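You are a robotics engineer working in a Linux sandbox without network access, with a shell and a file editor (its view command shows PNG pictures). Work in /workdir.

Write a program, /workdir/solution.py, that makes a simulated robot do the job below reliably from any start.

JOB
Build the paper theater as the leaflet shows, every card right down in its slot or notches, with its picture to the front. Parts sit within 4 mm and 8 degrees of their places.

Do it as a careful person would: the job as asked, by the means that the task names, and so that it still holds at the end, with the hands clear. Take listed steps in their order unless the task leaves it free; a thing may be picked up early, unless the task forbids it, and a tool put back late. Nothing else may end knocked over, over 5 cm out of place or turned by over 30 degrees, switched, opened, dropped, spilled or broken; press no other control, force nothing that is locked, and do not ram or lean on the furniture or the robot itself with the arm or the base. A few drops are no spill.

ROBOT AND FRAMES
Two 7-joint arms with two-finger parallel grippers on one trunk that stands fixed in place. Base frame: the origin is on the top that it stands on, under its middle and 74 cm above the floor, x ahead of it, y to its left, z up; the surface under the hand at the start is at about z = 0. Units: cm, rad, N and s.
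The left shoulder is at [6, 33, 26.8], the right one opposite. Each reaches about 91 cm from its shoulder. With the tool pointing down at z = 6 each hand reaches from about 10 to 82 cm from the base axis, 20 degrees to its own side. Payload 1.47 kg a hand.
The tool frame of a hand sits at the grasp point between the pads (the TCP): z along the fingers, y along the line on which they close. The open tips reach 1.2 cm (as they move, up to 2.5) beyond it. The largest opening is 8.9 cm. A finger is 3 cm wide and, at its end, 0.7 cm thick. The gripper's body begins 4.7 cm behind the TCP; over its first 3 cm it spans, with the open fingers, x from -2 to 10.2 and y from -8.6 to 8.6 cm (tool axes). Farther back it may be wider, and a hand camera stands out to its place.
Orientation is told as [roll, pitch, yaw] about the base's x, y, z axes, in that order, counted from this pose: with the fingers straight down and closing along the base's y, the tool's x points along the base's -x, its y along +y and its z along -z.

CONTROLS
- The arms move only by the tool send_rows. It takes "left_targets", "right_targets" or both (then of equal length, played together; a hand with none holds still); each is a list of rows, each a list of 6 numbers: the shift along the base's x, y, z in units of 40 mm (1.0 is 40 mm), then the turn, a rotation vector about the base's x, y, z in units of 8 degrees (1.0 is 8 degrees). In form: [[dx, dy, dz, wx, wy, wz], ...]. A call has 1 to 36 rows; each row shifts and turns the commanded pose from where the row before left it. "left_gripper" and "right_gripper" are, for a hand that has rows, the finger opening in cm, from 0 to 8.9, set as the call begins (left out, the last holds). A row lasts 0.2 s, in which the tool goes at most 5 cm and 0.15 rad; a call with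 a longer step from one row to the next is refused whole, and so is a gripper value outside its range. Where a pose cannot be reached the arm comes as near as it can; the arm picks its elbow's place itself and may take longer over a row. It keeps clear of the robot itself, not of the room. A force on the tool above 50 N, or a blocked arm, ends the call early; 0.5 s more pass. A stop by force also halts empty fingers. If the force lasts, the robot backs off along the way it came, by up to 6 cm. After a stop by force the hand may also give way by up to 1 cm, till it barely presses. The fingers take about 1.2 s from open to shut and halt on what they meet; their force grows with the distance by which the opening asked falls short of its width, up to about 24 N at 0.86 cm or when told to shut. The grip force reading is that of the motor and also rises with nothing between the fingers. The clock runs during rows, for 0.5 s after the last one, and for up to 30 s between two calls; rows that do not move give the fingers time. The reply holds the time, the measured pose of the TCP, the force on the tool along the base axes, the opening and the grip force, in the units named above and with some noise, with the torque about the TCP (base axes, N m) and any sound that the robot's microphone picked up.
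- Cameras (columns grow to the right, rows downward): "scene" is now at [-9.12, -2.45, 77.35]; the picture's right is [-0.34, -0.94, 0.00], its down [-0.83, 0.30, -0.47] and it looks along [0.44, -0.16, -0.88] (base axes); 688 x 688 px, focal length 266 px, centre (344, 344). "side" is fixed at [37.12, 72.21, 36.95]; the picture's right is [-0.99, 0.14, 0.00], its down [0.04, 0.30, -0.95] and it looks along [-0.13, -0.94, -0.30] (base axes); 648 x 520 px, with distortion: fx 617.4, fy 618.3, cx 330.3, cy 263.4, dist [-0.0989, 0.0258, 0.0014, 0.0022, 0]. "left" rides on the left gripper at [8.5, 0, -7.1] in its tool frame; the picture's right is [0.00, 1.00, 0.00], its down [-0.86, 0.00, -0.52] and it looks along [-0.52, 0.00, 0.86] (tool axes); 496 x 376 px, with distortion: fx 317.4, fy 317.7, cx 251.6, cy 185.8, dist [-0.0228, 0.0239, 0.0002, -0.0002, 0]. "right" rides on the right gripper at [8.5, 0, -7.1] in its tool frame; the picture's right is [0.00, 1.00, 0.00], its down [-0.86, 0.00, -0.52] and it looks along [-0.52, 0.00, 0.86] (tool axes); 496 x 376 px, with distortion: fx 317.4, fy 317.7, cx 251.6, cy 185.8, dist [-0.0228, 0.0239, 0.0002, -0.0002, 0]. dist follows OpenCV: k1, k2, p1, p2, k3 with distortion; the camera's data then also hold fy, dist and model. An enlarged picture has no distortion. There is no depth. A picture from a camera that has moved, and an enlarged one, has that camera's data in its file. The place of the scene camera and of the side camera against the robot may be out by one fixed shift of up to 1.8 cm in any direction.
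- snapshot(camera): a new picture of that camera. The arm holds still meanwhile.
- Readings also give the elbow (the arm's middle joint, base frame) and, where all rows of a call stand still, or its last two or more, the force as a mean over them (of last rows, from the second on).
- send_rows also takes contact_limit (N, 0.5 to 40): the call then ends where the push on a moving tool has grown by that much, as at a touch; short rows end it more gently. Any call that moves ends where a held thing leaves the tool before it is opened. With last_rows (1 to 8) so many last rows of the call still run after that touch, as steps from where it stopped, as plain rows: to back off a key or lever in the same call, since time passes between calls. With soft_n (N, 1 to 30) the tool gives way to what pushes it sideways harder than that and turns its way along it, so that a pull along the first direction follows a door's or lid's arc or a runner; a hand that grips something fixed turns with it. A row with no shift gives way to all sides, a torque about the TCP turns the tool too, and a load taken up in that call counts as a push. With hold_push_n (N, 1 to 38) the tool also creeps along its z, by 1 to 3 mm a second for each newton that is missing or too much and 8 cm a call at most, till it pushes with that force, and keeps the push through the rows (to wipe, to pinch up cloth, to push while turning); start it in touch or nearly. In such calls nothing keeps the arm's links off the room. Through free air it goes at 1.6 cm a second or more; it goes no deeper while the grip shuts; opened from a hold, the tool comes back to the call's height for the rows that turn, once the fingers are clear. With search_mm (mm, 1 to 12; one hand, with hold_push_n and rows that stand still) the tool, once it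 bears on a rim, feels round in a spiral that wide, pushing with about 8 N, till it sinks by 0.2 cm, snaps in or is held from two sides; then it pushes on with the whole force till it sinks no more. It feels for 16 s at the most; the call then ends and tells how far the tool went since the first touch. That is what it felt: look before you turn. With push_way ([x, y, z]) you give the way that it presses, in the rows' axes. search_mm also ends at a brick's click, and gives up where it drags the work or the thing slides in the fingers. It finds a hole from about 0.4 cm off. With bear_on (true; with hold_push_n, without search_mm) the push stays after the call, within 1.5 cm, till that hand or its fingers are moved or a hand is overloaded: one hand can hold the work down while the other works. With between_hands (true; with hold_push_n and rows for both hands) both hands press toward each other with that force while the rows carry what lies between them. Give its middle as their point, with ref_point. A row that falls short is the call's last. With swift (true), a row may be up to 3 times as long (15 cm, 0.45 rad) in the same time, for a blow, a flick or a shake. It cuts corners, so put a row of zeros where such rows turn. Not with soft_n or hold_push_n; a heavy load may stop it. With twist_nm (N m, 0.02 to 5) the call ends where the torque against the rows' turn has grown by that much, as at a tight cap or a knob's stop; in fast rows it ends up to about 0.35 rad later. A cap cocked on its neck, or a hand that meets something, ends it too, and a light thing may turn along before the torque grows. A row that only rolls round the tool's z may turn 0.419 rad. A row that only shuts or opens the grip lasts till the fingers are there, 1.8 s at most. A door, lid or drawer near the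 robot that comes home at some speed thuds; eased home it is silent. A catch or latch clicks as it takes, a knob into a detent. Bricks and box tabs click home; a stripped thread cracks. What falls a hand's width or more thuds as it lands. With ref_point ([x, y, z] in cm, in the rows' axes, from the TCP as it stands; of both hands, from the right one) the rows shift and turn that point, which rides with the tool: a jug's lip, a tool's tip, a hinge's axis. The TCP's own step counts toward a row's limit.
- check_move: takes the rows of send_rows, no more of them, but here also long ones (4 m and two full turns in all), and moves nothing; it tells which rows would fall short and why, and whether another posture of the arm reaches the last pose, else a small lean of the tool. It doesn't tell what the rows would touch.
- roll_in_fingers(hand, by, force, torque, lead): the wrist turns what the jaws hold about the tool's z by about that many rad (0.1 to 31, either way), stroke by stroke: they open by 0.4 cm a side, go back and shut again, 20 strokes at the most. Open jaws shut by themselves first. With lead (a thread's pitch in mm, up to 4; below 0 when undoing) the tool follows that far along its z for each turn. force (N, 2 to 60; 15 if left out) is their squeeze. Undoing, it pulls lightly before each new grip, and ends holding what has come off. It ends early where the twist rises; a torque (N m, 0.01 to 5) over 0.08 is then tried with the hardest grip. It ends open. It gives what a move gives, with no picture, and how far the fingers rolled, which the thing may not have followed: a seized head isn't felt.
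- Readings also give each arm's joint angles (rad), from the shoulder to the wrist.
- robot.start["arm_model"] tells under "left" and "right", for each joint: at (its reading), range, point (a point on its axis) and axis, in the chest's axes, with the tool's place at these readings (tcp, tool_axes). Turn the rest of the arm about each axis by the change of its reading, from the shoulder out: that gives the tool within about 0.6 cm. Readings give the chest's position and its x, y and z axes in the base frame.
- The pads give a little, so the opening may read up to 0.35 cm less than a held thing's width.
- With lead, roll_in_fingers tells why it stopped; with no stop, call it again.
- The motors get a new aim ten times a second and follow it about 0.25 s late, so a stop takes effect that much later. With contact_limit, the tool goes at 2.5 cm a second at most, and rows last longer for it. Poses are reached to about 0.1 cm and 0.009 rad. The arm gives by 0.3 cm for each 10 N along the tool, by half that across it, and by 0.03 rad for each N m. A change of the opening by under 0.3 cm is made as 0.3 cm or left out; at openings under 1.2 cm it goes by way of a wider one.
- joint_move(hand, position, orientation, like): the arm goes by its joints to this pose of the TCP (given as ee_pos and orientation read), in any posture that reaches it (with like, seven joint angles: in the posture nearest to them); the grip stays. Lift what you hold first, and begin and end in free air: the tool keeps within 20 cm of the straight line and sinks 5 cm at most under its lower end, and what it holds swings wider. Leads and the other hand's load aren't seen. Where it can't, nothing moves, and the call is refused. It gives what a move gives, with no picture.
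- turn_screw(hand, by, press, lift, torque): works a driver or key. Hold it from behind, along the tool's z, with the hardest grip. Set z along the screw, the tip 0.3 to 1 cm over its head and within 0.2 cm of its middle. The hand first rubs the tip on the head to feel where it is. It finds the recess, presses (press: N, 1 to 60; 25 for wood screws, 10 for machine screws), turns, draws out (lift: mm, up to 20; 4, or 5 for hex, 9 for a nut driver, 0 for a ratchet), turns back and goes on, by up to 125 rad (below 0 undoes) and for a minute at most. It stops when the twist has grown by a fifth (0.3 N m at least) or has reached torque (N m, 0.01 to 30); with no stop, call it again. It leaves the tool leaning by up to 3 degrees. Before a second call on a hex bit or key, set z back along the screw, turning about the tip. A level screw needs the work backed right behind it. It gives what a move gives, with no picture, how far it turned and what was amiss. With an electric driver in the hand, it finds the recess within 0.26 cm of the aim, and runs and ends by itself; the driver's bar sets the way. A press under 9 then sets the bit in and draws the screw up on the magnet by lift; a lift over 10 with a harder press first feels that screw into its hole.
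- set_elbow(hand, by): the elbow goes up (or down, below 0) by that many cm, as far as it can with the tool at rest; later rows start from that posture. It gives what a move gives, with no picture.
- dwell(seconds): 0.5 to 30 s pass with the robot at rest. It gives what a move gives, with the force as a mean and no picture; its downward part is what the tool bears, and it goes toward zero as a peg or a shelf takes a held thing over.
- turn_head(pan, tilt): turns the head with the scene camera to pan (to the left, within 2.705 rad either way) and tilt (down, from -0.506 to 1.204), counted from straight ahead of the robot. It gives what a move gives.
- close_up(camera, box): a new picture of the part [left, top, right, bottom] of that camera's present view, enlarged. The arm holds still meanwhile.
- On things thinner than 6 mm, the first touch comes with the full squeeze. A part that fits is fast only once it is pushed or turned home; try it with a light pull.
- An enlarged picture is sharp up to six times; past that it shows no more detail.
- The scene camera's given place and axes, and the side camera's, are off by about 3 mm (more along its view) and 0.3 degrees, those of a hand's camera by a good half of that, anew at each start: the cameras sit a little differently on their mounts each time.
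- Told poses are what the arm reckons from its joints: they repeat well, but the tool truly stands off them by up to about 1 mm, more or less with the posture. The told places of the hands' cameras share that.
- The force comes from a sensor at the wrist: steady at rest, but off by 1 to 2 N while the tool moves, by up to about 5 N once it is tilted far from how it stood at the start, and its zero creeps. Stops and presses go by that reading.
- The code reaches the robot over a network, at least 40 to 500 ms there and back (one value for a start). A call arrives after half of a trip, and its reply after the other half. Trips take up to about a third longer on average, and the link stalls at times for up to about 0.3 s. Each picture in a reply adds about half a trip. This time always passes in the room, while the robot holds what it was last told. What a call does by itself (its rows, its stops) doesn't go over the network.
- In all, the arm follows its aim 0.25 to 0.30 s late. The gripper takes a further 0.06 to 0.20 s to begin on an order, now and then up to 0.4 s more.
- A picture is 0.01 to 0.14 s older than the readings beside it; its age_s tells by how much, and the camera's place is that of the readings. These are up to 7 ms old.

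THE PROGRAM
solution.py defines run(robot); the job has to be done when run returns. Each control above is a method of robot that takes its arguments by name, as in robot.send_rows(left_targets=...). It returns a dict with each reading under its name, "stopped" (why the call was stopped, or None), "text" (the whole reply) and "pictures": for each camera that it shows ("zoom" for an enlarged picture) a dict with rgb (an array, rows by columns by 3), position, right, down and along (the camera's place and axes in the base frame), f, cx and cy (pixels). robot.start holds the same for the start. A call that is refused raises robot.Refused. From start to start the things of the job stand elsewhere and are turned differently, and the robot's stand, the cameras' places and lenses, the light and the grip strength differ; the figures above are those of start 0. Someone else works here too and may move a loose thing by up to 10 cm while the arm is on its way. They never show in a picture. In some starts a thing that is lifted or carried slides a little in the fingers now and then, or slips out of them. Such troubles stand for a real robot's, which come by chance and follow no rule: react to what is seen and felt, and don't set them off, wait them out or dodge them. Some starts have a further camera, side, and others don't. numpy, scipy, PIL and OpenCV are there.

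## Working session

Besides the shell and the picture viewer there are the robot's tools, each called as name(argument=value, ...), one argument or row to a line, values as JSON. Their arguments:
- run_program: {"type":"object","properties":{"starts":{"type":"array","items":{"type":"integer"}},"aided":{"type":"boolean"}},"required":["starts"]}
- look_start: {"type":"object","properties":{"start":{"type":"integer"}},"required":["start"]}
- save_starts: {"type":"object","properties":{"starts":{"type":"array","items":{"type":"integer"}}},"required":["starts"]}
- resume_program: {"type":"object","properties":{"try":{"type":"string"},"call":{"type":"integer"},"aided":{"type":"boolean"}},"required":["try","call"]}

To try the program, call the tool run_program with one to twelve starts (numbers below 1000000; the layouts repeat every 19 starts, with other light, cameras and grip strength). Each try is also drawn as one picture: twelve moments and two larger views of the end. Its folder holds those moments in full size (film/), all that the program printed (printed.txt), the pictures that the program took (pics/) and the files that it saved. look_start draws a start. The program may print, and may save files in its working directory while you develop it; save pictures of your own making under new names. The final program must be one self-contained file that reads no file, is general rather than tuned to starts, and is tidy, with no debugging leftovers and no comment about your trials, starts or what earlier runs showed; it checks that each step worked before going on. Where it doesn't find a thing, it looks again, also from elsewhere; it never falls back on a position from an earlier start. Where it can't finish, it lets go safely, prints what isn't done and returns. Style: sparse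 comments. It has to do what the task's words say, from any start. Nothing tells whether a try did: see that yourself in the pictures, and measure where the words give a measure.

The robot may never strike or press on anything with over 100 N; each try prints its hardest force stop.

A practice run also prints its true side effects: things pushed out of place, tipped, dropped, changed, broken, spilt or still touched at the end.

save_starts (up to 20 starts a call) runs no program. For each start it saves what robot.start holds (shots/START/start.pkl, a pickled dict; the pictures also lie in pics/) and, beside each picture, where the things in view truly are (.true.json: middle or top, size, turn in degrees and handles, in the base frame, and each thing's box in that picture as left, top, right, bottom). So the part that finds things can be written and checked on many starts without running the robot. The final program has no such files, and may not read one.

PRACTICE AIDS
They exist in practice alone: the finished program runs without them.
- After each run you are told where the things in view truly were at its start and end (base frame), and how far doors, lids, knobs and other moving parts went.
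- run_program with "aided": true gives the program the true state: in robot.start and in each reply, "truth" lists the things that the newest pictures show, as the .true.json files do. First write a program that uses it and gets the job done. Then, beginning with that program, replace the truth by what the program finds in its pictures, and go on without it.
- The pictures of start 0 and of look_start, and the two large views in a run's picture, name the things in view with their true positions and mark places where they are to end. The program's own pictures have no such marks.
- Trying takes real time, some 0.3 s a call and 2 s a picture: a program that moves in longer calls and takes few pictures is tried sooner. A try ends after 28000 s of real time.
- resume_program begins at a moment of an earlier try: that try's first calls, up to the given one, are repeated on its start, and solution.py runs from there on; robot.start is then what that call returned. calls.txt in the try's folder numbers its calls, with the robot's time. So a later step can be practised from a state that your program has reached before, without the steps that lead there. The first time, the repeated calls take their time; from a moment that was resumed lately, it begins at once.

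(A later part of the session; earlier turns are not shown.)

```bash
cd /workdir && ls -la . src dev runs && cat src/a_kit.py
```

```text
.:
total 36
drwxr-xr-x  8 agent agent 4096 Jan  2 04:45 .
drwxr-xr-x 22 root  root  4096 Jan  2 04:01 ..
drwxr-xr-x  2 agent agent 4096 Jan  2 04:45 dev
drwxr-xr-x  2 agent agent 4096 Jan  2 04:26 pics
drwxr-xr-x  6 agent agent 4096 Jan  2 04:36 runs
drwxr-xr-x 21 agent agent 4096 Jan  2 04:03 shots
-rw-r--r--  1 agent agent 3879 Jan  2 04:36 solution.py
drwxr-xr-x  2 agent agent 4096 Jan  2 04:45 src
drwxr-xr-x  3 agent agent 4096 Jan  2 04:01 start0

dev:
total 15324
drwxr-xr-x 2 agent agent     4096 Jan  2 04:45 .
drwxr-xr-x 8 agent agent     4096 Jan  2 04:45 ..
-rw-r--r-- 1 agent agent     1106 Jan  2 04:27 an.py
-rw-r--r-- 1 agent agent 15627779 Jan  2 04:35 cards.pkl
-rw-r--r-- 1 agent agent     1188 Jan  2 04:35 cards_rect.py
-rw-r--r-- 1 agent agent      608 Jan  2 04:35 cards_rect2.py
-rw-r--r-- 1 agent agent     1072 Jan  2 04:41 kin0.py
-rw-r--r-- 1 agent agent     1568 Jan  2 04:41 kin1.py
-rw-r--r-- 1 agent agent      986 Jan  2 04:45 layouts.py
-rw-r--r-- 1 agent agent     2254 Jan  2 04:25 lib0.py
-rw-r--r-- 1 agent agent      795 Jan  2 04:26 mont.py
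-rw-r--r-- 1 agent agent      990 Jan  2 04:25 p1.py
-rw-r--r-- 1 agent agent     2627 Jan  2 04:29 p2.py
-rw-r--r-- 1 agent agent     1625 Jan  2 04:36 p3.py
-rw-r--r-- 1 agent agent     1563 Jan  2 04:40 slots.py
-rw-r--r-- 1 agent agent     1086 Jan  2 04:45 t_plan.py

runs:
total 24
drwxr-xr-x 6 agent agent 4096 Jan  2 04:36 .
drwxr-xr-x 8 agent agent 4096 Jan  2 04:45 ..
drwxr-xr-x 4 agent agent 4096 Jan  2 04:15 002_start8
drwxr-xr-x 4 agent agent 4096 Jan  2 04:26 003_start8
drwxr-xr-x 4 agent agent 4096 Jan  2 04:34 004_start11
drwxr-xr-x 4 agent agent 4096 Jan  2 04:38 005_start11

src:
total 36
drwxr-xr-x 2 agent agent  4096 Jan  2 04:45 .
drwxr-xr-x 8 agent agent  4096 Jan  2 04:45 ..
-rw-r--r-- 1 agent agent  9266 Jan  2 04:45 a_kit.py
-rw-r--r-- 1 agent agent 13241 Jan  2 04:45 b_arm.py
"""Builds the paper theater card by card, in the leaflet's order.

Lengths are in cm, angles in rad, poses are 4 x 4 matrices in the robot's base frame.
A card's or board's own frame has x to the right (seen from the front), y to the back
and z up, with the origin under its middle.
"""
import math
from collections import namedtuple

import cv2
import numpy as np
from scipy.spatial.transform import Rotation

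HANDS = ("left", "right")
deg = math.radians


class Trouble(Exception):
    """A step did not work out."""


# ---------------------------------------------------------------- geometry

def shift(x=0.0, y=0.0, z=0.0):
    pose = np.eye(4)
    pose[:3, 3] = x, y, z
    return pose


def turn(x=0.0, y=0.0, z=0.0):
    pose = np.eye(4)
    pose[:3, :3] = cv2.Rodrigues(np.array([x, y, z], float))[0]
    return pose


def planar(x, y, yaw):
    return shift(x, y) @ turn(z=yaw)


def yaw_of(pose):
    return math.atan2(pose[1, 0], pose[0, 0])


def wrap(angle):
    return (angle + np.pi) % (2 * np.pi) - np.pi


def apply(pose, points):
    return np.asarray(points, float) @ pose[:3, :3].T + pose[:3, 3]


def inverse(pose):
    return np.linalg.inv(pose)


def rotvec(matrix):
    return Rotation.from_matrix(matrix[..., :3, :3]).as_rotvec()


def norm(vectors):
    return np.linalg.norm(vectors, axis=-1)


def upright(outline, y=0.0):
    outline = np.asarray(outline, float)
    return np.insert(outline, 1, y, axis=-1)


def corners(box):
    return np.array([[x, y, z] for x in box[0:2] for y in box[2:4] for z in box[4:6]])


# ---------------------------------------------------------------- the kit

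HALF_THICK = 0.15
TAB = 1.5


def mirrored(half):
    return half + [(-u, z) for u, z in half[::-1] if u]


def tab(half_width):
    return [(half_width - 0.2, 0), (half_width, 0.2), (half_width, TAB)]


def notch(u, edge, depth, funnel):
    """A funnelled notch, counter-clockwise; depth is below 0 in a top edge."""
    way = np.sign(depth)
    side = [(0.18 + funnel, edge), (0.18, edge + way * funnel), (0.18, edge + depth)]
    return [(u - way * du, z) for du, z in side] + [(u + way * du, z) for du, z in side[::-1]]


def arc(u, z, a, b, start, end, count):
    return [(u + a * math.cos(t), z + b * math.sin(t))
            for t in np.radians(np.linspace(start, end, count))]


def tall_outline(half_tab):
    return mirrored(tab(half_tab) + [(9.5, TAB), (9.5, 14)] + notch(8, 14, -1.2, 0.3))


def hill_outline():
    crest = [(u, 6.7 + 0.8 * math.sin(math.pi * (u + 1.4) / 7.6)) for u in np.linspace(8.8, -8.8, 17)]
    foot = tab(7) + [(8.8, TAB)]
    return foot + crest + [(-u, z) for u, z in foot[::-1]]


def fence_outline():
    half = tab(6) + [(8, TAB), (8, 2.1)]
    for u in np.arange(7.5, 0, -1.25):
        half += [(u + 0.31, 2.1), (u + 0.31, 3.3), (u, 3.7), (u - 0.31, 3.3), (u - 0.31, 2.1)]
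    return mirrored(half + [(0.31, 2.1), (0.31, 3.3), (0, 3.7)])


def hanger_outline(bar, ornaments):
    below = []
    for u, shape in ornaments:
        below += [(u - 0.25, bar)] + [(u + du, z) for du, z in shape] + [(u + 0.25, bar)]
    return (notch(-8, bar, 0.5, 0.3) + below + notch(8, bar, 0.5, 0.3)
            + [(9.5, bar), (9.5, bar + 1.8), (-9.5, bar + 1.8), (-9.5, bar)])


ARCH_WINDOW = arc(0, 9.2, 7.4, 3.05, 180, 0, 15) + [(7.4, 2.35), (-7.4, 2.35)]
STAR = [(-0.25, 1.7), (-0.35, 1.5), (-1.14, 1.37), (-0.63, 0.77), (-0.7, 0), (0, 0.3),
        (0.7, 0), (0.63, 0.77), (1.14, 1.37), (0.35, 1.5), (0.25, 1.7)]
MOON = arc(0, 1.4, 1.4, 1.4, 100, 440, 18)
CLOUD = (arc(0, 1.2, 1.1, 1.1, 103, 160, 4) + arc(-1.1, 0.8, 0.8, 0.8, 90, 270, 7)
         + arc(1.2, 0.7, 0.7, 0.7, -90, 90, 7) + arc(0, 1.2, 1.1, 1.1, 12, 77, 4))
PINE = mirrored(tab(1.2) + [(1.4, TAB), (1.4, 1.9), (0.5, 1.9), (0.5, 2.5), (2.7, 2.5), (1.4, 4.3),
                            (2.2, 4.3), (1.03, 6.1), (1.6, 6.1), (0, 9.3)])
COTTAGE = mirrored(tab(2) + [(2.5, TAB), (2.5, 4.5), (3.1, 4.5), (1.9, 6.9)])
COTTAGE[7:7] = [(1.5, 6.9), (1.5, 7.7), (0.85, 7.7), (0.85, 6.9)]
HEDGEHOG = (tab(1.7) + [(2.7, TAB), (3.25, 1.8), (2.95, 2.27), (3.38, 2.72), (2.95, 3.1), (3.25, 3.55),
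                        (2.7, 3.77), (2.8, 4.3), (2.2, 4.4), (2.2, 4.95), (1.3, 5.2), (0.3, 5.4),
                        (-0.7, 5.1), (-1.7, 4.3), (-3.6, 3.25), (-3.6, 2.95), (-2.4, 2.1), (-2.4, TAB)]
            + [(-u, z) for u, z in tab(1.7)[::-1]])
TOADSTOOL = mirrored(tab(0.9) + [(1.1, TAB), (0.65, 4.1)] + arc(0, 4.1, 2.1, 2.2, 0, 82, 7))
RAIL = mirrored(notch(6, 0, 1.0, 0.4) + [(7.5, 0), (7.5, 3.4)] + notch(2.4, 3.4, -0.9, 0.28))

Grip = namedtuple("Grip", "u z lean")


class Card:
    """A part of the kit: its shape, its row in a holder and its seat in the theater."""

    def __init__(self, name, outline, packed, seat, grips, travel=TAB, tilt=0.0, window=None):
        self.name = name
        self.loops = [np.array(loop, float) for loop in (outline, window) if loop]
        self.holder, u, v = packed
        self.packed = shift(u, v, 0.5)
        self.seats = [shift(*seat[:3]) @ turn(z=yaw) for yaw in seat[3:] or (0,)]
        self.grips = grips
        self.travel = travel
        self.tilt = tilt
        self.height = self.loops[0][:, 1].max()
        self.half_width = np.abs(self.loops[0][:, 0]).max()
        self.points = self._surface_points()
        self.seat = None

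    def _surface_points(self):
        mask = np.zeros((150, 200), np.uint8)
        cv2.fillPoly(mask, [np.round(loop * 10 + (100, 0)).astype(np.int32) for loop in self.loops], 1)
        rows, columns = np.nonzero(mask[::6, ::6])
        inside = np.stack([columns * 0.6 - 10, rows * 0.6], 1)
        return upright(np.vstack([inside, outline_samples(self.loops, 0.6)[0], self.loops[0]]))


def outline_samples(loops, step, margin=0.0):
    """Evenly spread points on counter-clockwise loops, and the outward normals there."""
    points, normals = [], []
    for loop in loops:
        loop = np.asarray(loop, float)
        for a, b in zip(loop, np.roll(loop, -1, 0)):
            length = norm(b - a)
            if length > 2 * margin + 0.05:
                along = (b - a) / length
                count = max(1, round((length - 2 * margin) / step))
                for s in margin + (np.arange(count) + 0.5) * (length - 2 * margin) / count:
                    points.append(a + s * along)
                    normals.append((along[1], -along[0]))
    return np.array(points), np.array(normals)


def top_grips(z, places=(0,), lowest=0.0):
    """Finger tips at height z of the card, upright or leaning in the card's plane."""
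    return [Grip(u - 0.8 * math.sin(lean), max(z, lowest + 1.55 * abs(math.sin(lean))), lean)
            for u in places for lean in np.radians([0, 15, -15, 28, -28, 40, -40])]


def end_grips(height_left, height_right):
    """Leaning grips at a card's ends, which keep the knuckles beside a taller neighbour."""
    return [Grip(side * u, z, side * deg(lean))
            for u, lean in ((8.3, 36), (7.8, 45), (8.6, 30))
            for side, z in ((-1, height_left), (1, height_right))]


def make_kit():
    """The cards in the leaflet's order."""
    across = (np.pi / 2, -np.pi / 2)
    rail_grips = top_grips(1.7, (0, 4.4, -4.4), 1.6)
    return [
        Card("night sky", tall_outline(8), ("sky", 0, 7.2), (0, 6, 0.7), top_grips(11.3)),
        Card("hill", hill_outline(), ("arch", 0, 3.6), (0, 3.6, 0.7), end_grips(4.1, 3.7)),
        Card("pine tree", PINE, ("sky", 5.2, 0), (-4.6, 1.2, 0.7), top_grips(6.8), tilt=deg(4)),
        Card("cottage", COTTAGE, ("arch", 4, -3.6), (3.4, 1.2, 0.7), top_grips(5.0), tilt=deg(4.5)),
        Card("hedgehog", HEDGEHOG, ("sky", -4.2, 0), (-1.2, -1.2, 0.7), top_grips(3.2, (0.5,))),
        Card("toadstool", TOADSTOOL, ("arch", -5, -3.6), (5.6, -1.2, 0.7), top_grips(4.1)),
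        Card("fence", fence_outline(), ("sky", 0, -7.2), (0, -3.6, 0.7), top_grips(1.85, (0, 3.75, -3.75), 1.8)),
        Card("stage arch", tall_outline(7.5), ("arch", 0, 7.2), (0, -6, 0.7), top_grips(11.6), window=ARCH_WINDOW),
        Card("left rail", RAIL, ("arch", 0, -7.2), (-8, 0, 12.5, *across), rail_grips, travel=2.2),
        Card("right rail", RAIL, ("sky", 0, -3.6), (8, 0, 12.5, *across), rail_grips, travel=2.2),
        Card("moon hanger", hanger_outline(5.2, ((-2.6, STAR), (3, MOON))), ("sky", 0, 3.6), (0, 2.4, 9.3),
             top_grips(4.7), travel=1.4),
        Card("cloud hanger", hanger_outline(3.9, ((-4.8, CLOUD), (4.8, CLOUD))), ("arch", 0, 0), (0, -2.4, 10.6),
             top_grips(3.4), travel=1.4),
    ]


class Board:
    """The theater's base or a card holder: a slotted block; a slot is (u, v, half length)."""

    def __init__(self, name, half_depth, top, slots):
        self.name = name
        self.half_size = (10.5, half_depth)
        self.top = top
        self.slots = slots
        self.pose = None


def make_boards():
    base = [(0, 6, 8.17), (0, 3.6, 7.17), (-4.6, 1.2, 1.37), (3.4, 1.2, 2.17),
            (-1.2, -1.2, 1.87), (5.6, -1.2, 1.07), (0, -3.6, 6.17), (0, -6, 7.67)]
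    rows = [(0, v, 9.97) for v in (-7.2, -3.6, 0, 3.6, 7.2)]
    return {"base": Board("theater base", 7.6, 2.2, base),
            "sky": Board("holder with the night sky", 8.8, 1.8, rows),
            "arch": Board("holder with the stage arch", 8.8, 1.8, rows)}
```

```bash
cd /workdir && cat src/b_arm.py
```

```text
# ---------------------------------------------------------------- the arms

TOOL_DOWN = np.diag([-1.0, 1, -1, 1])
TIP = 2.45

# Spheres (link, x, y, z, radius) round the right arm stretched upward, from its shoulder.
LINK_SPHERES = np.array([
    (0, 0, 0, -23, 5.5), (0, 0, 0, -17, 4.8), (0, 0, 0, -11, 4.8), (1, 0, 0, -5, 4.8), (1, 0, 0, 0, 5.3),
    (2, 0, 7, 0, 4.8), (2, 0, 7, 5.5, 4.6), (2, 0, 6.5, 11, 4.6), (2, 0, 0, 12, 4.8), (2, 0, 0, 17, 4.6),
    (3, 0, 0, 22, 4.8), (3, 2, 2, 26, 5), (3, 5.2, 2, 29.3, 5.2),
    (4, 5.2, -6.5, 29.3, 4.8), (4, -2.5, -6, 36.5, 4.8), (4, -2.5, 0, 37, 4.8), (4, -2.5, 0, 42.5, 4.6),
    (4, -2.5, 0, 48, 4.4), (5, -2.5, -1, 53, 4.2), (5, -2.5, -4, 58.5, 3.8), (5, -2.5, -3.5, 63.5, 4.2),
    (6, -2.5, 2, 63.5, 4.2), (6, -6.5, 1, 63.5, 4.2), (6, -10.1, 0, 62, 4.2), (6, -10.1, 0, 68, 4.2)])
HAND_SPHERES = np.array([
    (0, 0, -16, 4.3), (0, 2, -12, 3.6), (0, -2, -12, 3.6), (0, 2.6, -7, 3.1), (0, -2.6, -7, 3.1),
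    (0, 4.5, -4.2, 1.6), (0, -4.5, -4.2, 1.6), (0, 0, -2.5, 2.7), (0, 0, 0.8, 2),
    (9.3, 0, -8.2, 2.2), (6, 0, -10.8, 1.5), (-4.4, 0, -10, 2.5)])
MAST_SPHERES = np.array([(0, 0, 3.5, 5.5), (0, 0, 10.5, 3.5), (4, 0, 10.5, 2.4), (6, 1.2, 10.5, 1.5),
                         (6, -1.2, 10.5, 1.5), (-12, 0, 78, 9)]
                        + [(3.2 - 0.29 * z, 0, z, 2.8) for z in range(15, 72, 4)])


def hand_boxes(opening):
    """Boxes (x, x, y, y, z, z) round the gripper, in the tool frame."""
    gap = opening / 2
    sided = [(1.55, 0, 0.72, -1.6, TIP), (0.8, 0.7, 1.4, -1.9, 1.55), (1.4, 0.3, 1.7, -2.2, -1.6),
             (0.9, 1.2, 2.3, -2.8, -2.1), (1.4, 0.3, 2.0, -4.7, -2.2), (0.9, 1.8, 3.0, -4.2, -2.8),
             (0.65, 2.8, 5.25, -6, -3.45)]
    boxes = [(-x, x, *sorted((side * (gap + inner), side * (gap + outer))), back, front)
             for x, inner, outer, back, front in sided for side in (-1, 1)]
    return np.array(boxes + [(-2.7, 2.7, -5.1, 5.1, -10, -4.7), (-3.7, 3.7, -4.9, 4.9, -19, -10),
                             (-5.8, -3, -2, 2, -11.9, -8.2), (7.6, 11, -1.3, 1.3, -9.9, -6.5),
                             (3, 9, -0.6, 0.6, -12.8, -9)])


def box_distance(boxes, points):
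    """The least distance from any of the points to any of the boxes; below 0 inside."""
    out = np.maximum(boxes[:, 0::2] - points[:, None], points[:, None] - boxes[:, 1::2])
    return (norm(np.maximum(out, 0)) + np.minimum(out.max(-1), 0)).min(initial=99.0)


def sphere_gap(a, b):
    """For each posture, the least gap between two sets of spheres (x, y, z, radius)."""
    distance = norm(a[..., :, None, :3] - b[..., None, :, :3])
    return (distance - a[..., :, None, 3] - b[..., None, :, 3]).min((-1, -2))


class Kinematics:
    """One arm's joints, for many postures at a time."""

    def __init__(self, name, start):
        model = start["arm_model"][name]
        chest = shift(*start["chest position"])
        chest[:3, :3] = np.array(start["chest axes"]).T
        self.side = 1 if name == "left" else -1
        self.low, self.high = np.array(model["range"]).T
        points, axes, undo = [], [], chest
        for point, axis, angle in zip(np.array(model["point"]), np.array(model["axis"]), model["at"]):
            axis = axis / norm(axis)
            points.append(apply(undo, point))
            axes.append(undo[:3, :3] @ axis)
            undo = undo @ shift(*point) @ turn(*(-angle * axis)) @ shift(*-point)
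        self.points, self.axes = np.array(points), np.array(axes)
        self.skews = np.cross(np.eye(3), self.axes[:, None])
        tool = shift(*model["tcp"]) @ turn(*rotvec(np.array(model["tool_axes"]).T))
        self.tool = undo @ tool
        self.links = np.r_[LINK_SPHERES[:, 0].astype(int), [7] * len(HAND_SPHERES)]
        self.centres = np.vstack([self.points[0] + LINK_SPHERES[:, 1:4] * (1, -self.side, 1),
                                  apply(self.tool, HAND_SPHERES[:, :3])])
        self.radii = np.r_[LINK_SPHERES[:, 4], HAND_SPHERES[:, 3]]

    def frames(self, q):
        sin, cos = np.sin(q)[..., None, None], np.cos(q)[..., None, None]
        steps = np.tile(np.eye(4), (len(q), 7, 1, 1))
        steps[..., :3, :3] += sin * self.skews + (1 - cos) * (self.skews @ self.skews)
        steps[..., :3, 3] = self.points - (steps[..., :3, :3] @ self.points[..., None])[..., 0]
        frames = [np.tile(np.eye(4), (len(q), 1, 1))]
        for joint in range(7):
            frames.append(frames[-1] @ steps[:, joint])
        return np.stack(frames, 1)

    def tool_poses(self, q):
        return self.frames(q)[:, 7] @ self.tool

    def spheres(self, q):
        frames = self.frames(q)[:, self.links]
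        centres = (frames[..., :3, :3] @ self.centres[..., None])[..., 0] + frames[..., :3, 3]
        return np.concatenate([centres, np.broadcast_to(self.radii[:, None], (*centres.shape[:2], 1))], -1)

    def solve(self, q, pose, rounds, free=False):
        """Least-motion postures for a tool pose, which of them reach it, and how nimble they are."""
        for _ in range(rounds + 1):
            frames = self.frames(q)
            tool = frames[:, 7] @ self.tool
            error = np.hstack([(pose[:3, 3] - tool[:, :3, 3]) / 30,
                               rotvec(pose[:3, :3] @ tool[:, :3, :3].transpose(0, 2, 1))])
            axes = (frames[:, :7, :3, :3] @ self.axes[..., None])[..., 0]
            points = (frames[:, :7, :3, :3] @ self.points[..., None])[..., 0] + frames[:, :7, :3, 3]
            jacobian = np.concatenate([np.cross(axes, tool[:, None, :3, 3] - points) / 30, axes], -1)
            square = jacobian.transpose(0, 2, 1) @ jacobian
            step = (jacobian @ np.linalg.solve(square + 1e-3 * np.eye(6), error[..., None]))[..., 0]
            q = q + step * np.minimum(1, 0.6 / (np.abs(step).max(1, keepdims=True) + 1e-9))
            if free:
                q[:, 0::2] = wrap(q[:, 0::2])
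            q = np.clip(q, self.low + 0.02, self.high - 0.02)
        return q, norm(error) < 0.003, np.sqrt(np.abs(np.linalg.eigvalsh(square)[:, 0]))

    def seeds(self, pose):
        reach = pose[:3, 3] - 25 * pose[:3, 2] - self.points[0]
        bearing = -self.side * math.atan2(reach[1], reach[0])
        return np.array([(wrap(bearing + swing), lean, -swing, 2.2, twist, 1.2, roll)
                         for swing in np.linspace(-1.6, 1.6, 9) for lean, twist in ((-0.6, -0.3 * swing), (0.3, 0))
                         for roll in (-1.5, 1.5)])

    def joint_room(self, q):
        return np.minimum(q - self.low, self.high - q).min(-1)


def short_of(value, wanted):
    return np.maximum(wanted - value, 0)


Station = namedtuple("Station", "cost low high posture")
Plan = namedtuple("Plan", "cost hand hold seat pick place")
CRUISE = 19.5


class Planner:
    """Chooses hands, grips and postures that keep clear of the robot and of what stands about."""

    def __init__(self, start, boards, cards):
        self.arms = {name: Kinematics(name, start) for name in HANDS}
        self.boards, self.cards = boards, cards
        self.parked = {name: np.array([-1.25, -0.55, 0, 1.95, 0, 1.74, 0.0]) for name in HANDS}

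    def standing(self, skip=None):
        """The cards that stand in a holder or in the theater, with their poses."""
        for card in self.cards:
            board = self.boards["base" if card.seat is not None else card.holder]
            if card is not skip and card.packed is not None and board.pose is not None:
                yield card, board.pose @ (card.packed if card.seat is None else card.seat)

    def leaflet_gap(self, spheres):
        """The leaflet leans back from somewhere behind the base, in front of the wall."""
        base = self.boards["base"]
        foot = 43.0
        if base.pose is not None:
            foot = max(foot, base.pose[0, 3] + np.abs(base.pose[0, :2]) @ base.half_size + 1)
        x, z, radius = spheres[..., 0], spheres[..., 2], spheres[..., 3]
        slope = np.maximum(0.81 * (foot - x) + 0.59 * z, z - 27)
        return (np.minimum(slope, 70 - x) - radius).min(-1)

    def gaps(self, hand, q, carried=None):
        """The gaps of the arm and its load to the robot itself, and to the room."""
        arm = self.arms[hand]
        other = HANDS[1 - HANDS.index(hand)]
        fixed = np.vstack([MAST_SPHERES, self.arms[other].spheres(self.parked[other][None])[0]])
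        spheres, links = arm.spheres(q), arm.links
        if carried is not None:
            tools = arm.tool_poses(q)
            load = carried @ tools[:, :3, :3].transpose(0, 2, 1) + tools[:, None, :3, 3]
            spheres = np.concatenate([spheres, np.pad(load, ((0, 0), (0, 0), (0, 1)))], 1)
            links = np.r_[links, [7] * len(carried)]
        body = np.minimum.reduce([sphere_gap(spheres[:, links >= 5], spheres[:, links <= 2]),
                                  sphere_gap(spheres[:, links == 7], spheres[:, (links == 3) | (links == 4)]),
                                  sphere_gap(spheres[:, links >= 2], fixed)])
        wrist = spheres[:, (links >= 3) & (links <= 6)]
        room = np.minimum(self.leaflet_gap(spheres[:, :len(arm.links)]),
                          (wrist[..., 2] - wrist[..., 3]).min(1) - 15)
        return body, room, (spheres[..., 2] - spheres[..., 3])[:, links == 7].min(1)

    def station(self, hand, low, rise=0.0):
        """The best posture from which the tool goes straight down to a pose."""
        arm = self.arms[hand]
        q, reached, _ = arm.solve(arm.seeds(low), low, 18, free=True)
        q = q[reached]
        cost = np.zeros(len(q))
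        for height in np.linspace(0, rise, 1 + math.ceil(rise / 5)) if len(q) else ():
            q, reached, nimble = arm.solve(q, shift(z=height) @ low, 3)
            body, room, _ = self.gaps(hand, q)
            cost = np.maximum(cost, 99 * ~reached + 0.4 * short_of(body, 4) ** 2 + 0.6 * short_of(room, 2) ** 2
                              + 150 * short_of(arm.joint_room(q), 0.25) ** 2 + 200 * short_of(nimble, 0.2) ** 2
                              + 0.15 * (q[:, 2] ** 2 + q[:, 4] ** 2))
        if not len(q):
            return Station(99, low, low, None)
        best = cost.argmin()
        return Station(cost[best], low, shift(z=rise) @ low, q[best])

    def card_gap(self, tool, opening, skip):
        """The gap of the gripper to the standing cards on its way down to a pose."""
        points = np.vstack([apply(pose, card.points) for card, pose in self.standing(skip)] + [np.zeros((0, 3))])
        points = points[norm(points[:, :2] - tool[:2, 3]) < 20]
        boxes = hand_boxes(opening)
        return min(box_distance(boxes, apply(inverse(shift(z=up) @ tool), points))
                   for up in (0, 1, 2.5, 5, 8)) - HALF_THICK

    def release_pose(self, card, seat):
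        """Beside the night sky a card is let go tilted forward, its tab part way in."""
        if not card.tilt:
            return seat
        return seat @ shift(z=TAB) @ turn(x=card.tilt) @ shift(z=-0.6)

    def pick_station(self, card, hand, hold):
        tool = self.boards[card.holder].pose @ card.packed @ inverse(hold)
        station = self.station(hand, tool, CRUISE - 0.5)
        return station._replace(cost=station.cost + 20 * short_of(self.card_gap(tool, 1.3, card), 0.6) ** 2)

    def place_station(self, card, hand, hold, seat):
        pose = self.boards["base"].pose @ self.release_pose(card, seat)
        tool = pose @ inverse(hold)
        station = self.station(hand, tool, max(CRUISE - pose[2, 3], 8))
        return station._replace(cost=station.cost + 20 * short_of(self.card_gap(tool, 0.8, card), 0.3) ** 2)

    def plan(self, card, barred=()):
        """The best way to move a card; hold is the card's pose in the tool frame."""
        places = [self.boards[name].pose[:3, 3] for name in (card.holder, "base")]
        options = []
        for hand in HANDS:
            far = sum(short_of(55, norm(place - self.arms[hand].points[0])) for place in places)
            for grip in card.grips:
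                for flip in (0, np.pi):
                    tool = shift(grip.u, 0, grip.z) @ turn(y=grip.lean) @ turn(z=flip) @ TOOL_DOWN @ shift(z=-TIP)
                    camera_low = tool[2, 0] < -0.1
                    cost = (0.03 * far + 0.25 * abs(abs(grip.u) - abs(card.grips[0].u)) + 0.5 * camera_low
                            + 2.5 * abs(abs(grip.lean) - abs(card.grips[0].lean)))
                    options.append((cost, hand, inverse(tool)))
        best = None
        for cost, hand, hold in sorted(options, key=lambda option: option[0]):
            if best and cost + 0.3 >= best.cost:
                break
            if any(hand == plan.hand and np.allclose(hold, plan.hold) for plan in barred):
                continue
            pick = self.pick_station(card, hand, hold)
            if best and cost + pick.cost >= best.cost:
                continue
            for seat in card.seats:
                place = self.place_station(card, hand, hold, seat)
                if not best or cost + pick.cost + place.cost < best.cost:
                    best = Plan(cost + pick.cost + place.cost, hand, hold, seat, pick, place)
        if not best or best.cost > 40:
            raise Trouble("no hand reaches both the card and its place")
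        return best
```

```bash
cd /workdir && cat dev/lib0.py dev/an.py dev/layouts.py dev/t_plan.py dev/mont.py
```

```text
import numpy as np, cv2, pickle, math
from scipy.spatial.transform import Rotation as Rot
R0=np.diag([-1.,1,-1])
def Rz(a): return Rot.from_rotvec([0,0,a]).as_matrix()
def Ry(a): return Rot.from_rotvec([0,a,0]).as_matrix()
def Rx(a): return Rot.from_rotvec([a,0,0]).as_matrix()
def toolR(yaw,lean=0.): return Rz(yaw)@Ry(lean)@R0
D=math.radians
class Bot:
    def __init__(s,robot):
        s.r=robot; s.last=robot.start; s.n=0; s.log=[]
    def call(s,name,**k):
        r=getattr(s.r,name)(**k); s.n+=1
        if 'left_ee_pos' in r: s.last=r
        s.log.append((s.n,name,k,r))
        return r
    def pose(s,h):
        return np.array(s.last[h+'_ee_pos']), Rot.from_euler('xyz',s.last[h+'_orientation']).as_matrix()@R0
    def move(s,h,p=None,R=None,turn=None,grip=None,step=4.,hold=1,**k):
        p0,Ra=s.pose(h)
        p=p0 if p is None else np.array(p,float); R=Ra if R is None else R
        w=Rot.from_matrix(R@Ra.T).as_rotvec() if turn is None else np.array([0,0,turn])
        n=max(1,int(math.ceil(max(np.linalg.norm(p-p0)/step,np.linalg.norm(w)/0.14))))
        rows=[list((p-p0)/4/n)+list(w/D(8)/n)]*n+[[0]*6]*hold
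        while rows:
            a={h+'_targets':[[float(x) for x in r] for r in rows[:36]]}; rows=rows[36:]
            if grip is not None: a[h+'_gripper']=grip
            r=s.call('send_rows',**a,**k)
            if r['stopped']: print('stopped',r['stopped']); break
        pe,Re=s.pose(h)
        print(s.n,h,'to',np.round(p,2),'err',np.round(pe-p,2),round(Rot.from_matrix(Re@R.T).magnitude(),4),r[h+'_ft_force'],r[h+'_opening'],r[h+'_joint angles'])
        return r
    def snap(s,c): return s.call('snapshot',camera=c)['pictures'][c]
    def zoom(s,c,box): return s.call('close_up',camera=c,box=[int(round(b)) for b in box])['pictures']['zoom']
    def save(s):
        pickle.dump(s.log,open('log.pkl','wb'))
def proj(p,X):
    d=np.asarray(X,float)-p['position']
    z=d@p['along']
    return np.stack([p['cx']+p['f']*(d@p['right'])/z, p['cy']+p.get('fy',p['f'])*(d@p['down'])/z],-1)
def look_pose(target,yaw,dist,lean=0.):
    R=toolR(yaw,lean); al=R@np.array([-0.517,0,0.856])
    return np.array(target)-al*dist-R@np.array([8.5,0,-7.1]),R
def truth(r,name): return [t for t in r['truth'] if t['name']==name]
import sys; sys.path.insert(0,'/workdir/dev')
from lib0 import *
from mont import mont
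def load(run):
    import glob
    f=glob.glob(f'/workdir/runs/{run}*/log.pkl')[0]
    return pickle.load(open(f,'rb'))
def rect(p,o,eu,ev,ur,vr,s):
    us=np.arange(ur[0],ur[1],1/s); vs=np.arange(vr[1],vr[0],-1/s)
    U,V=np.meshgrid(us,vs)
    X=np.array(o)+U[...,None]*np.array(eu)+V[...,None]*np.array(ev)
    q=proj(p,X).astype(np.float32)
    return cv2.remap(p['rgb'][:,:,::-1].copy(),q[...,0],q[...,1],cv2.INTER_CUBIC)
def grid(im,ur,vr,s,step=1):
    im=im.copy(); ov=im.copy()
    for u in np.arange(math.ceil(ur[0]/step)*step,ur[1],step):
        x=int(round((u-ur[0])*s)); cv2.line(ov,(x,0),(x,im.shape[0]),(255,255,0),1); cv2.putText(im,'%g'%u,(x+2,12),0,.4,(0,0,255),1);cv2.putText(ov,'%g'%u,(x+2,12),0,.4,(0,0,255),1)
    for v in np.arange(math.ceil(vr[0]/step)*step,vr[1],step):
        y=int(round((vr[1]-v)*s)); cv2.line(ov,(0,y),(im.shape[1],y),(255,255,0),1); cv2.putText(im,'%g'%v,(2,y-2),0,.4,(0,0,255),1);cv2.putText(ov,'%g'%v,(2,y-2),0,.4,(0,0,255),1)
    return cv2.addWeighted(im,.7,ov,.3,0)
import sys,json,glob,pickle,numpy as np
def things(s):
    th={}
    for f in glob.glob(f'/workdir/shots/{s}/pics/*.true.json'):
        for t in json.load(open(f))['things']: th[(t['name'],tuple(t['centre']))]=t
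    return list(th.values())
def poses(T):
    g=lambda n:[t for t in T if t['name']==n][0]
    b=g('theater base'); out={'base':(b['centre'][0],b['centre'][1],np.radians(b['yaw']))}
    c=g('cloud hanger'); out['arch']=(c['centre'][0],c['centre'][1],np.radians(c['yaw']))
    c=g('moon hanger'); a=np.radians(c['yaw']); out['sky']=(c['centre'][0]+3.6*np.sin(a),c['centre'][1]-3.6*np.cos(a),a)
    return out
def src(upto='z'):
    import types
    m=types.ModuleType('sol'); code=''.join(open(f).read() for f in sorted(glob.glob('/workdir/src/*.py')) if f.split('/')[-1][0]<=upto)
    open('/tmp/sol_dev.py','w').write(code)
    exec(compile(code,'/tmp/sol_dev.py','exec'),m.__dict__); return m
def start(s): return pickle.load(open(f'/workdir/shots/{s}/start.pkl','rb'))
import sys,time; sys.path.insert(0,'/workdir/dev')
from layouts import *
S=src('b'); np.set_printoptions(precision=2,suppress=True,linewidth=200)
for s in map(int,sys.argv[1:]):
    B=S.make_boards(); C=S.make_kit(); P=S.Planner(start(s),B,C)
    for k,v in poses(things(s)).items(): B[k].pose=S.planar(*v)
    t=time.time(); line=[]
    for c in C:
        try: p=P.plan(c)
        except S.Trouble as e: line.append(c.name+' FAIL'); c.seat=c.seats[0]; continue
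        tool=np.linalg.inv(p.hold); lean=np.degrees(np.arctan2(-tool[0,2],-tool[2,2]))
        if p.cost>3.2 or c.name=='hill':
            line.append('\n     %s %s cost %.1f pick %.1f place %.1f lean %.0f u %.1f camx %.0f gaps %.2f %.2f'%(c.name,p.hand,p.cost,p.pick.cost,p.place.cost,lean,tool[0,3],tool[0,0],P.card_gap(p.pick.low,1.3,c),P.card_gap(p.place.low,.8,c)))
        else: line.append('%s%s%.0f'%(c.name[:2],p.hand[0].upper(),lean))
        c.seat=p.seat
    print(s,'%.0fs'%(time.time()-t),' '.join(sorted(line,key=lambda l:l[0]=='\n')),flush=True)
print(P.arms['left'].tool_poses(P.parked['left'][None])[0])
import sys,cv2,numpy as np,glob
# mont.py out cols scale files...
def mont(fs,cols,h=None):
    ims=[]
    for f in fs:
        im=cv2.imread(f) if isinstance(f,str) else f
        if h: im=cv2.resize(im,(int(im.shape[1]*h/im.shape[0]),h),interpolation=cv2.INTER_AREA if h<im.shape[0] else cv2.INTER_CUBIC)
        if isinstance(f,str): cv2.putText(im,f.split('/')[-1][:-4],(4,16),0,.5,(0,255,255),1)
        ims.append(im)
    H=max(i.shape[0] for i in ims); W=max(i.shape[1] for i in ims)
    rows=(len(ims)+cols-1)//cols
    g=np.zeros((rows*H,cols*W,3),np.uint8)
    for k,im in enumerate(ims): g[k//cols*H:k//cols*H+im.shape[0],k%cols*W:k%cols*W+im.shape[1]]=im
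    return g
if __name__=='__main__':
    cv2.imwrite(sys.argv[1],mont(sys.argv[4:],int(sys.argv[2]),int(sys.argv[3]) or None))
```

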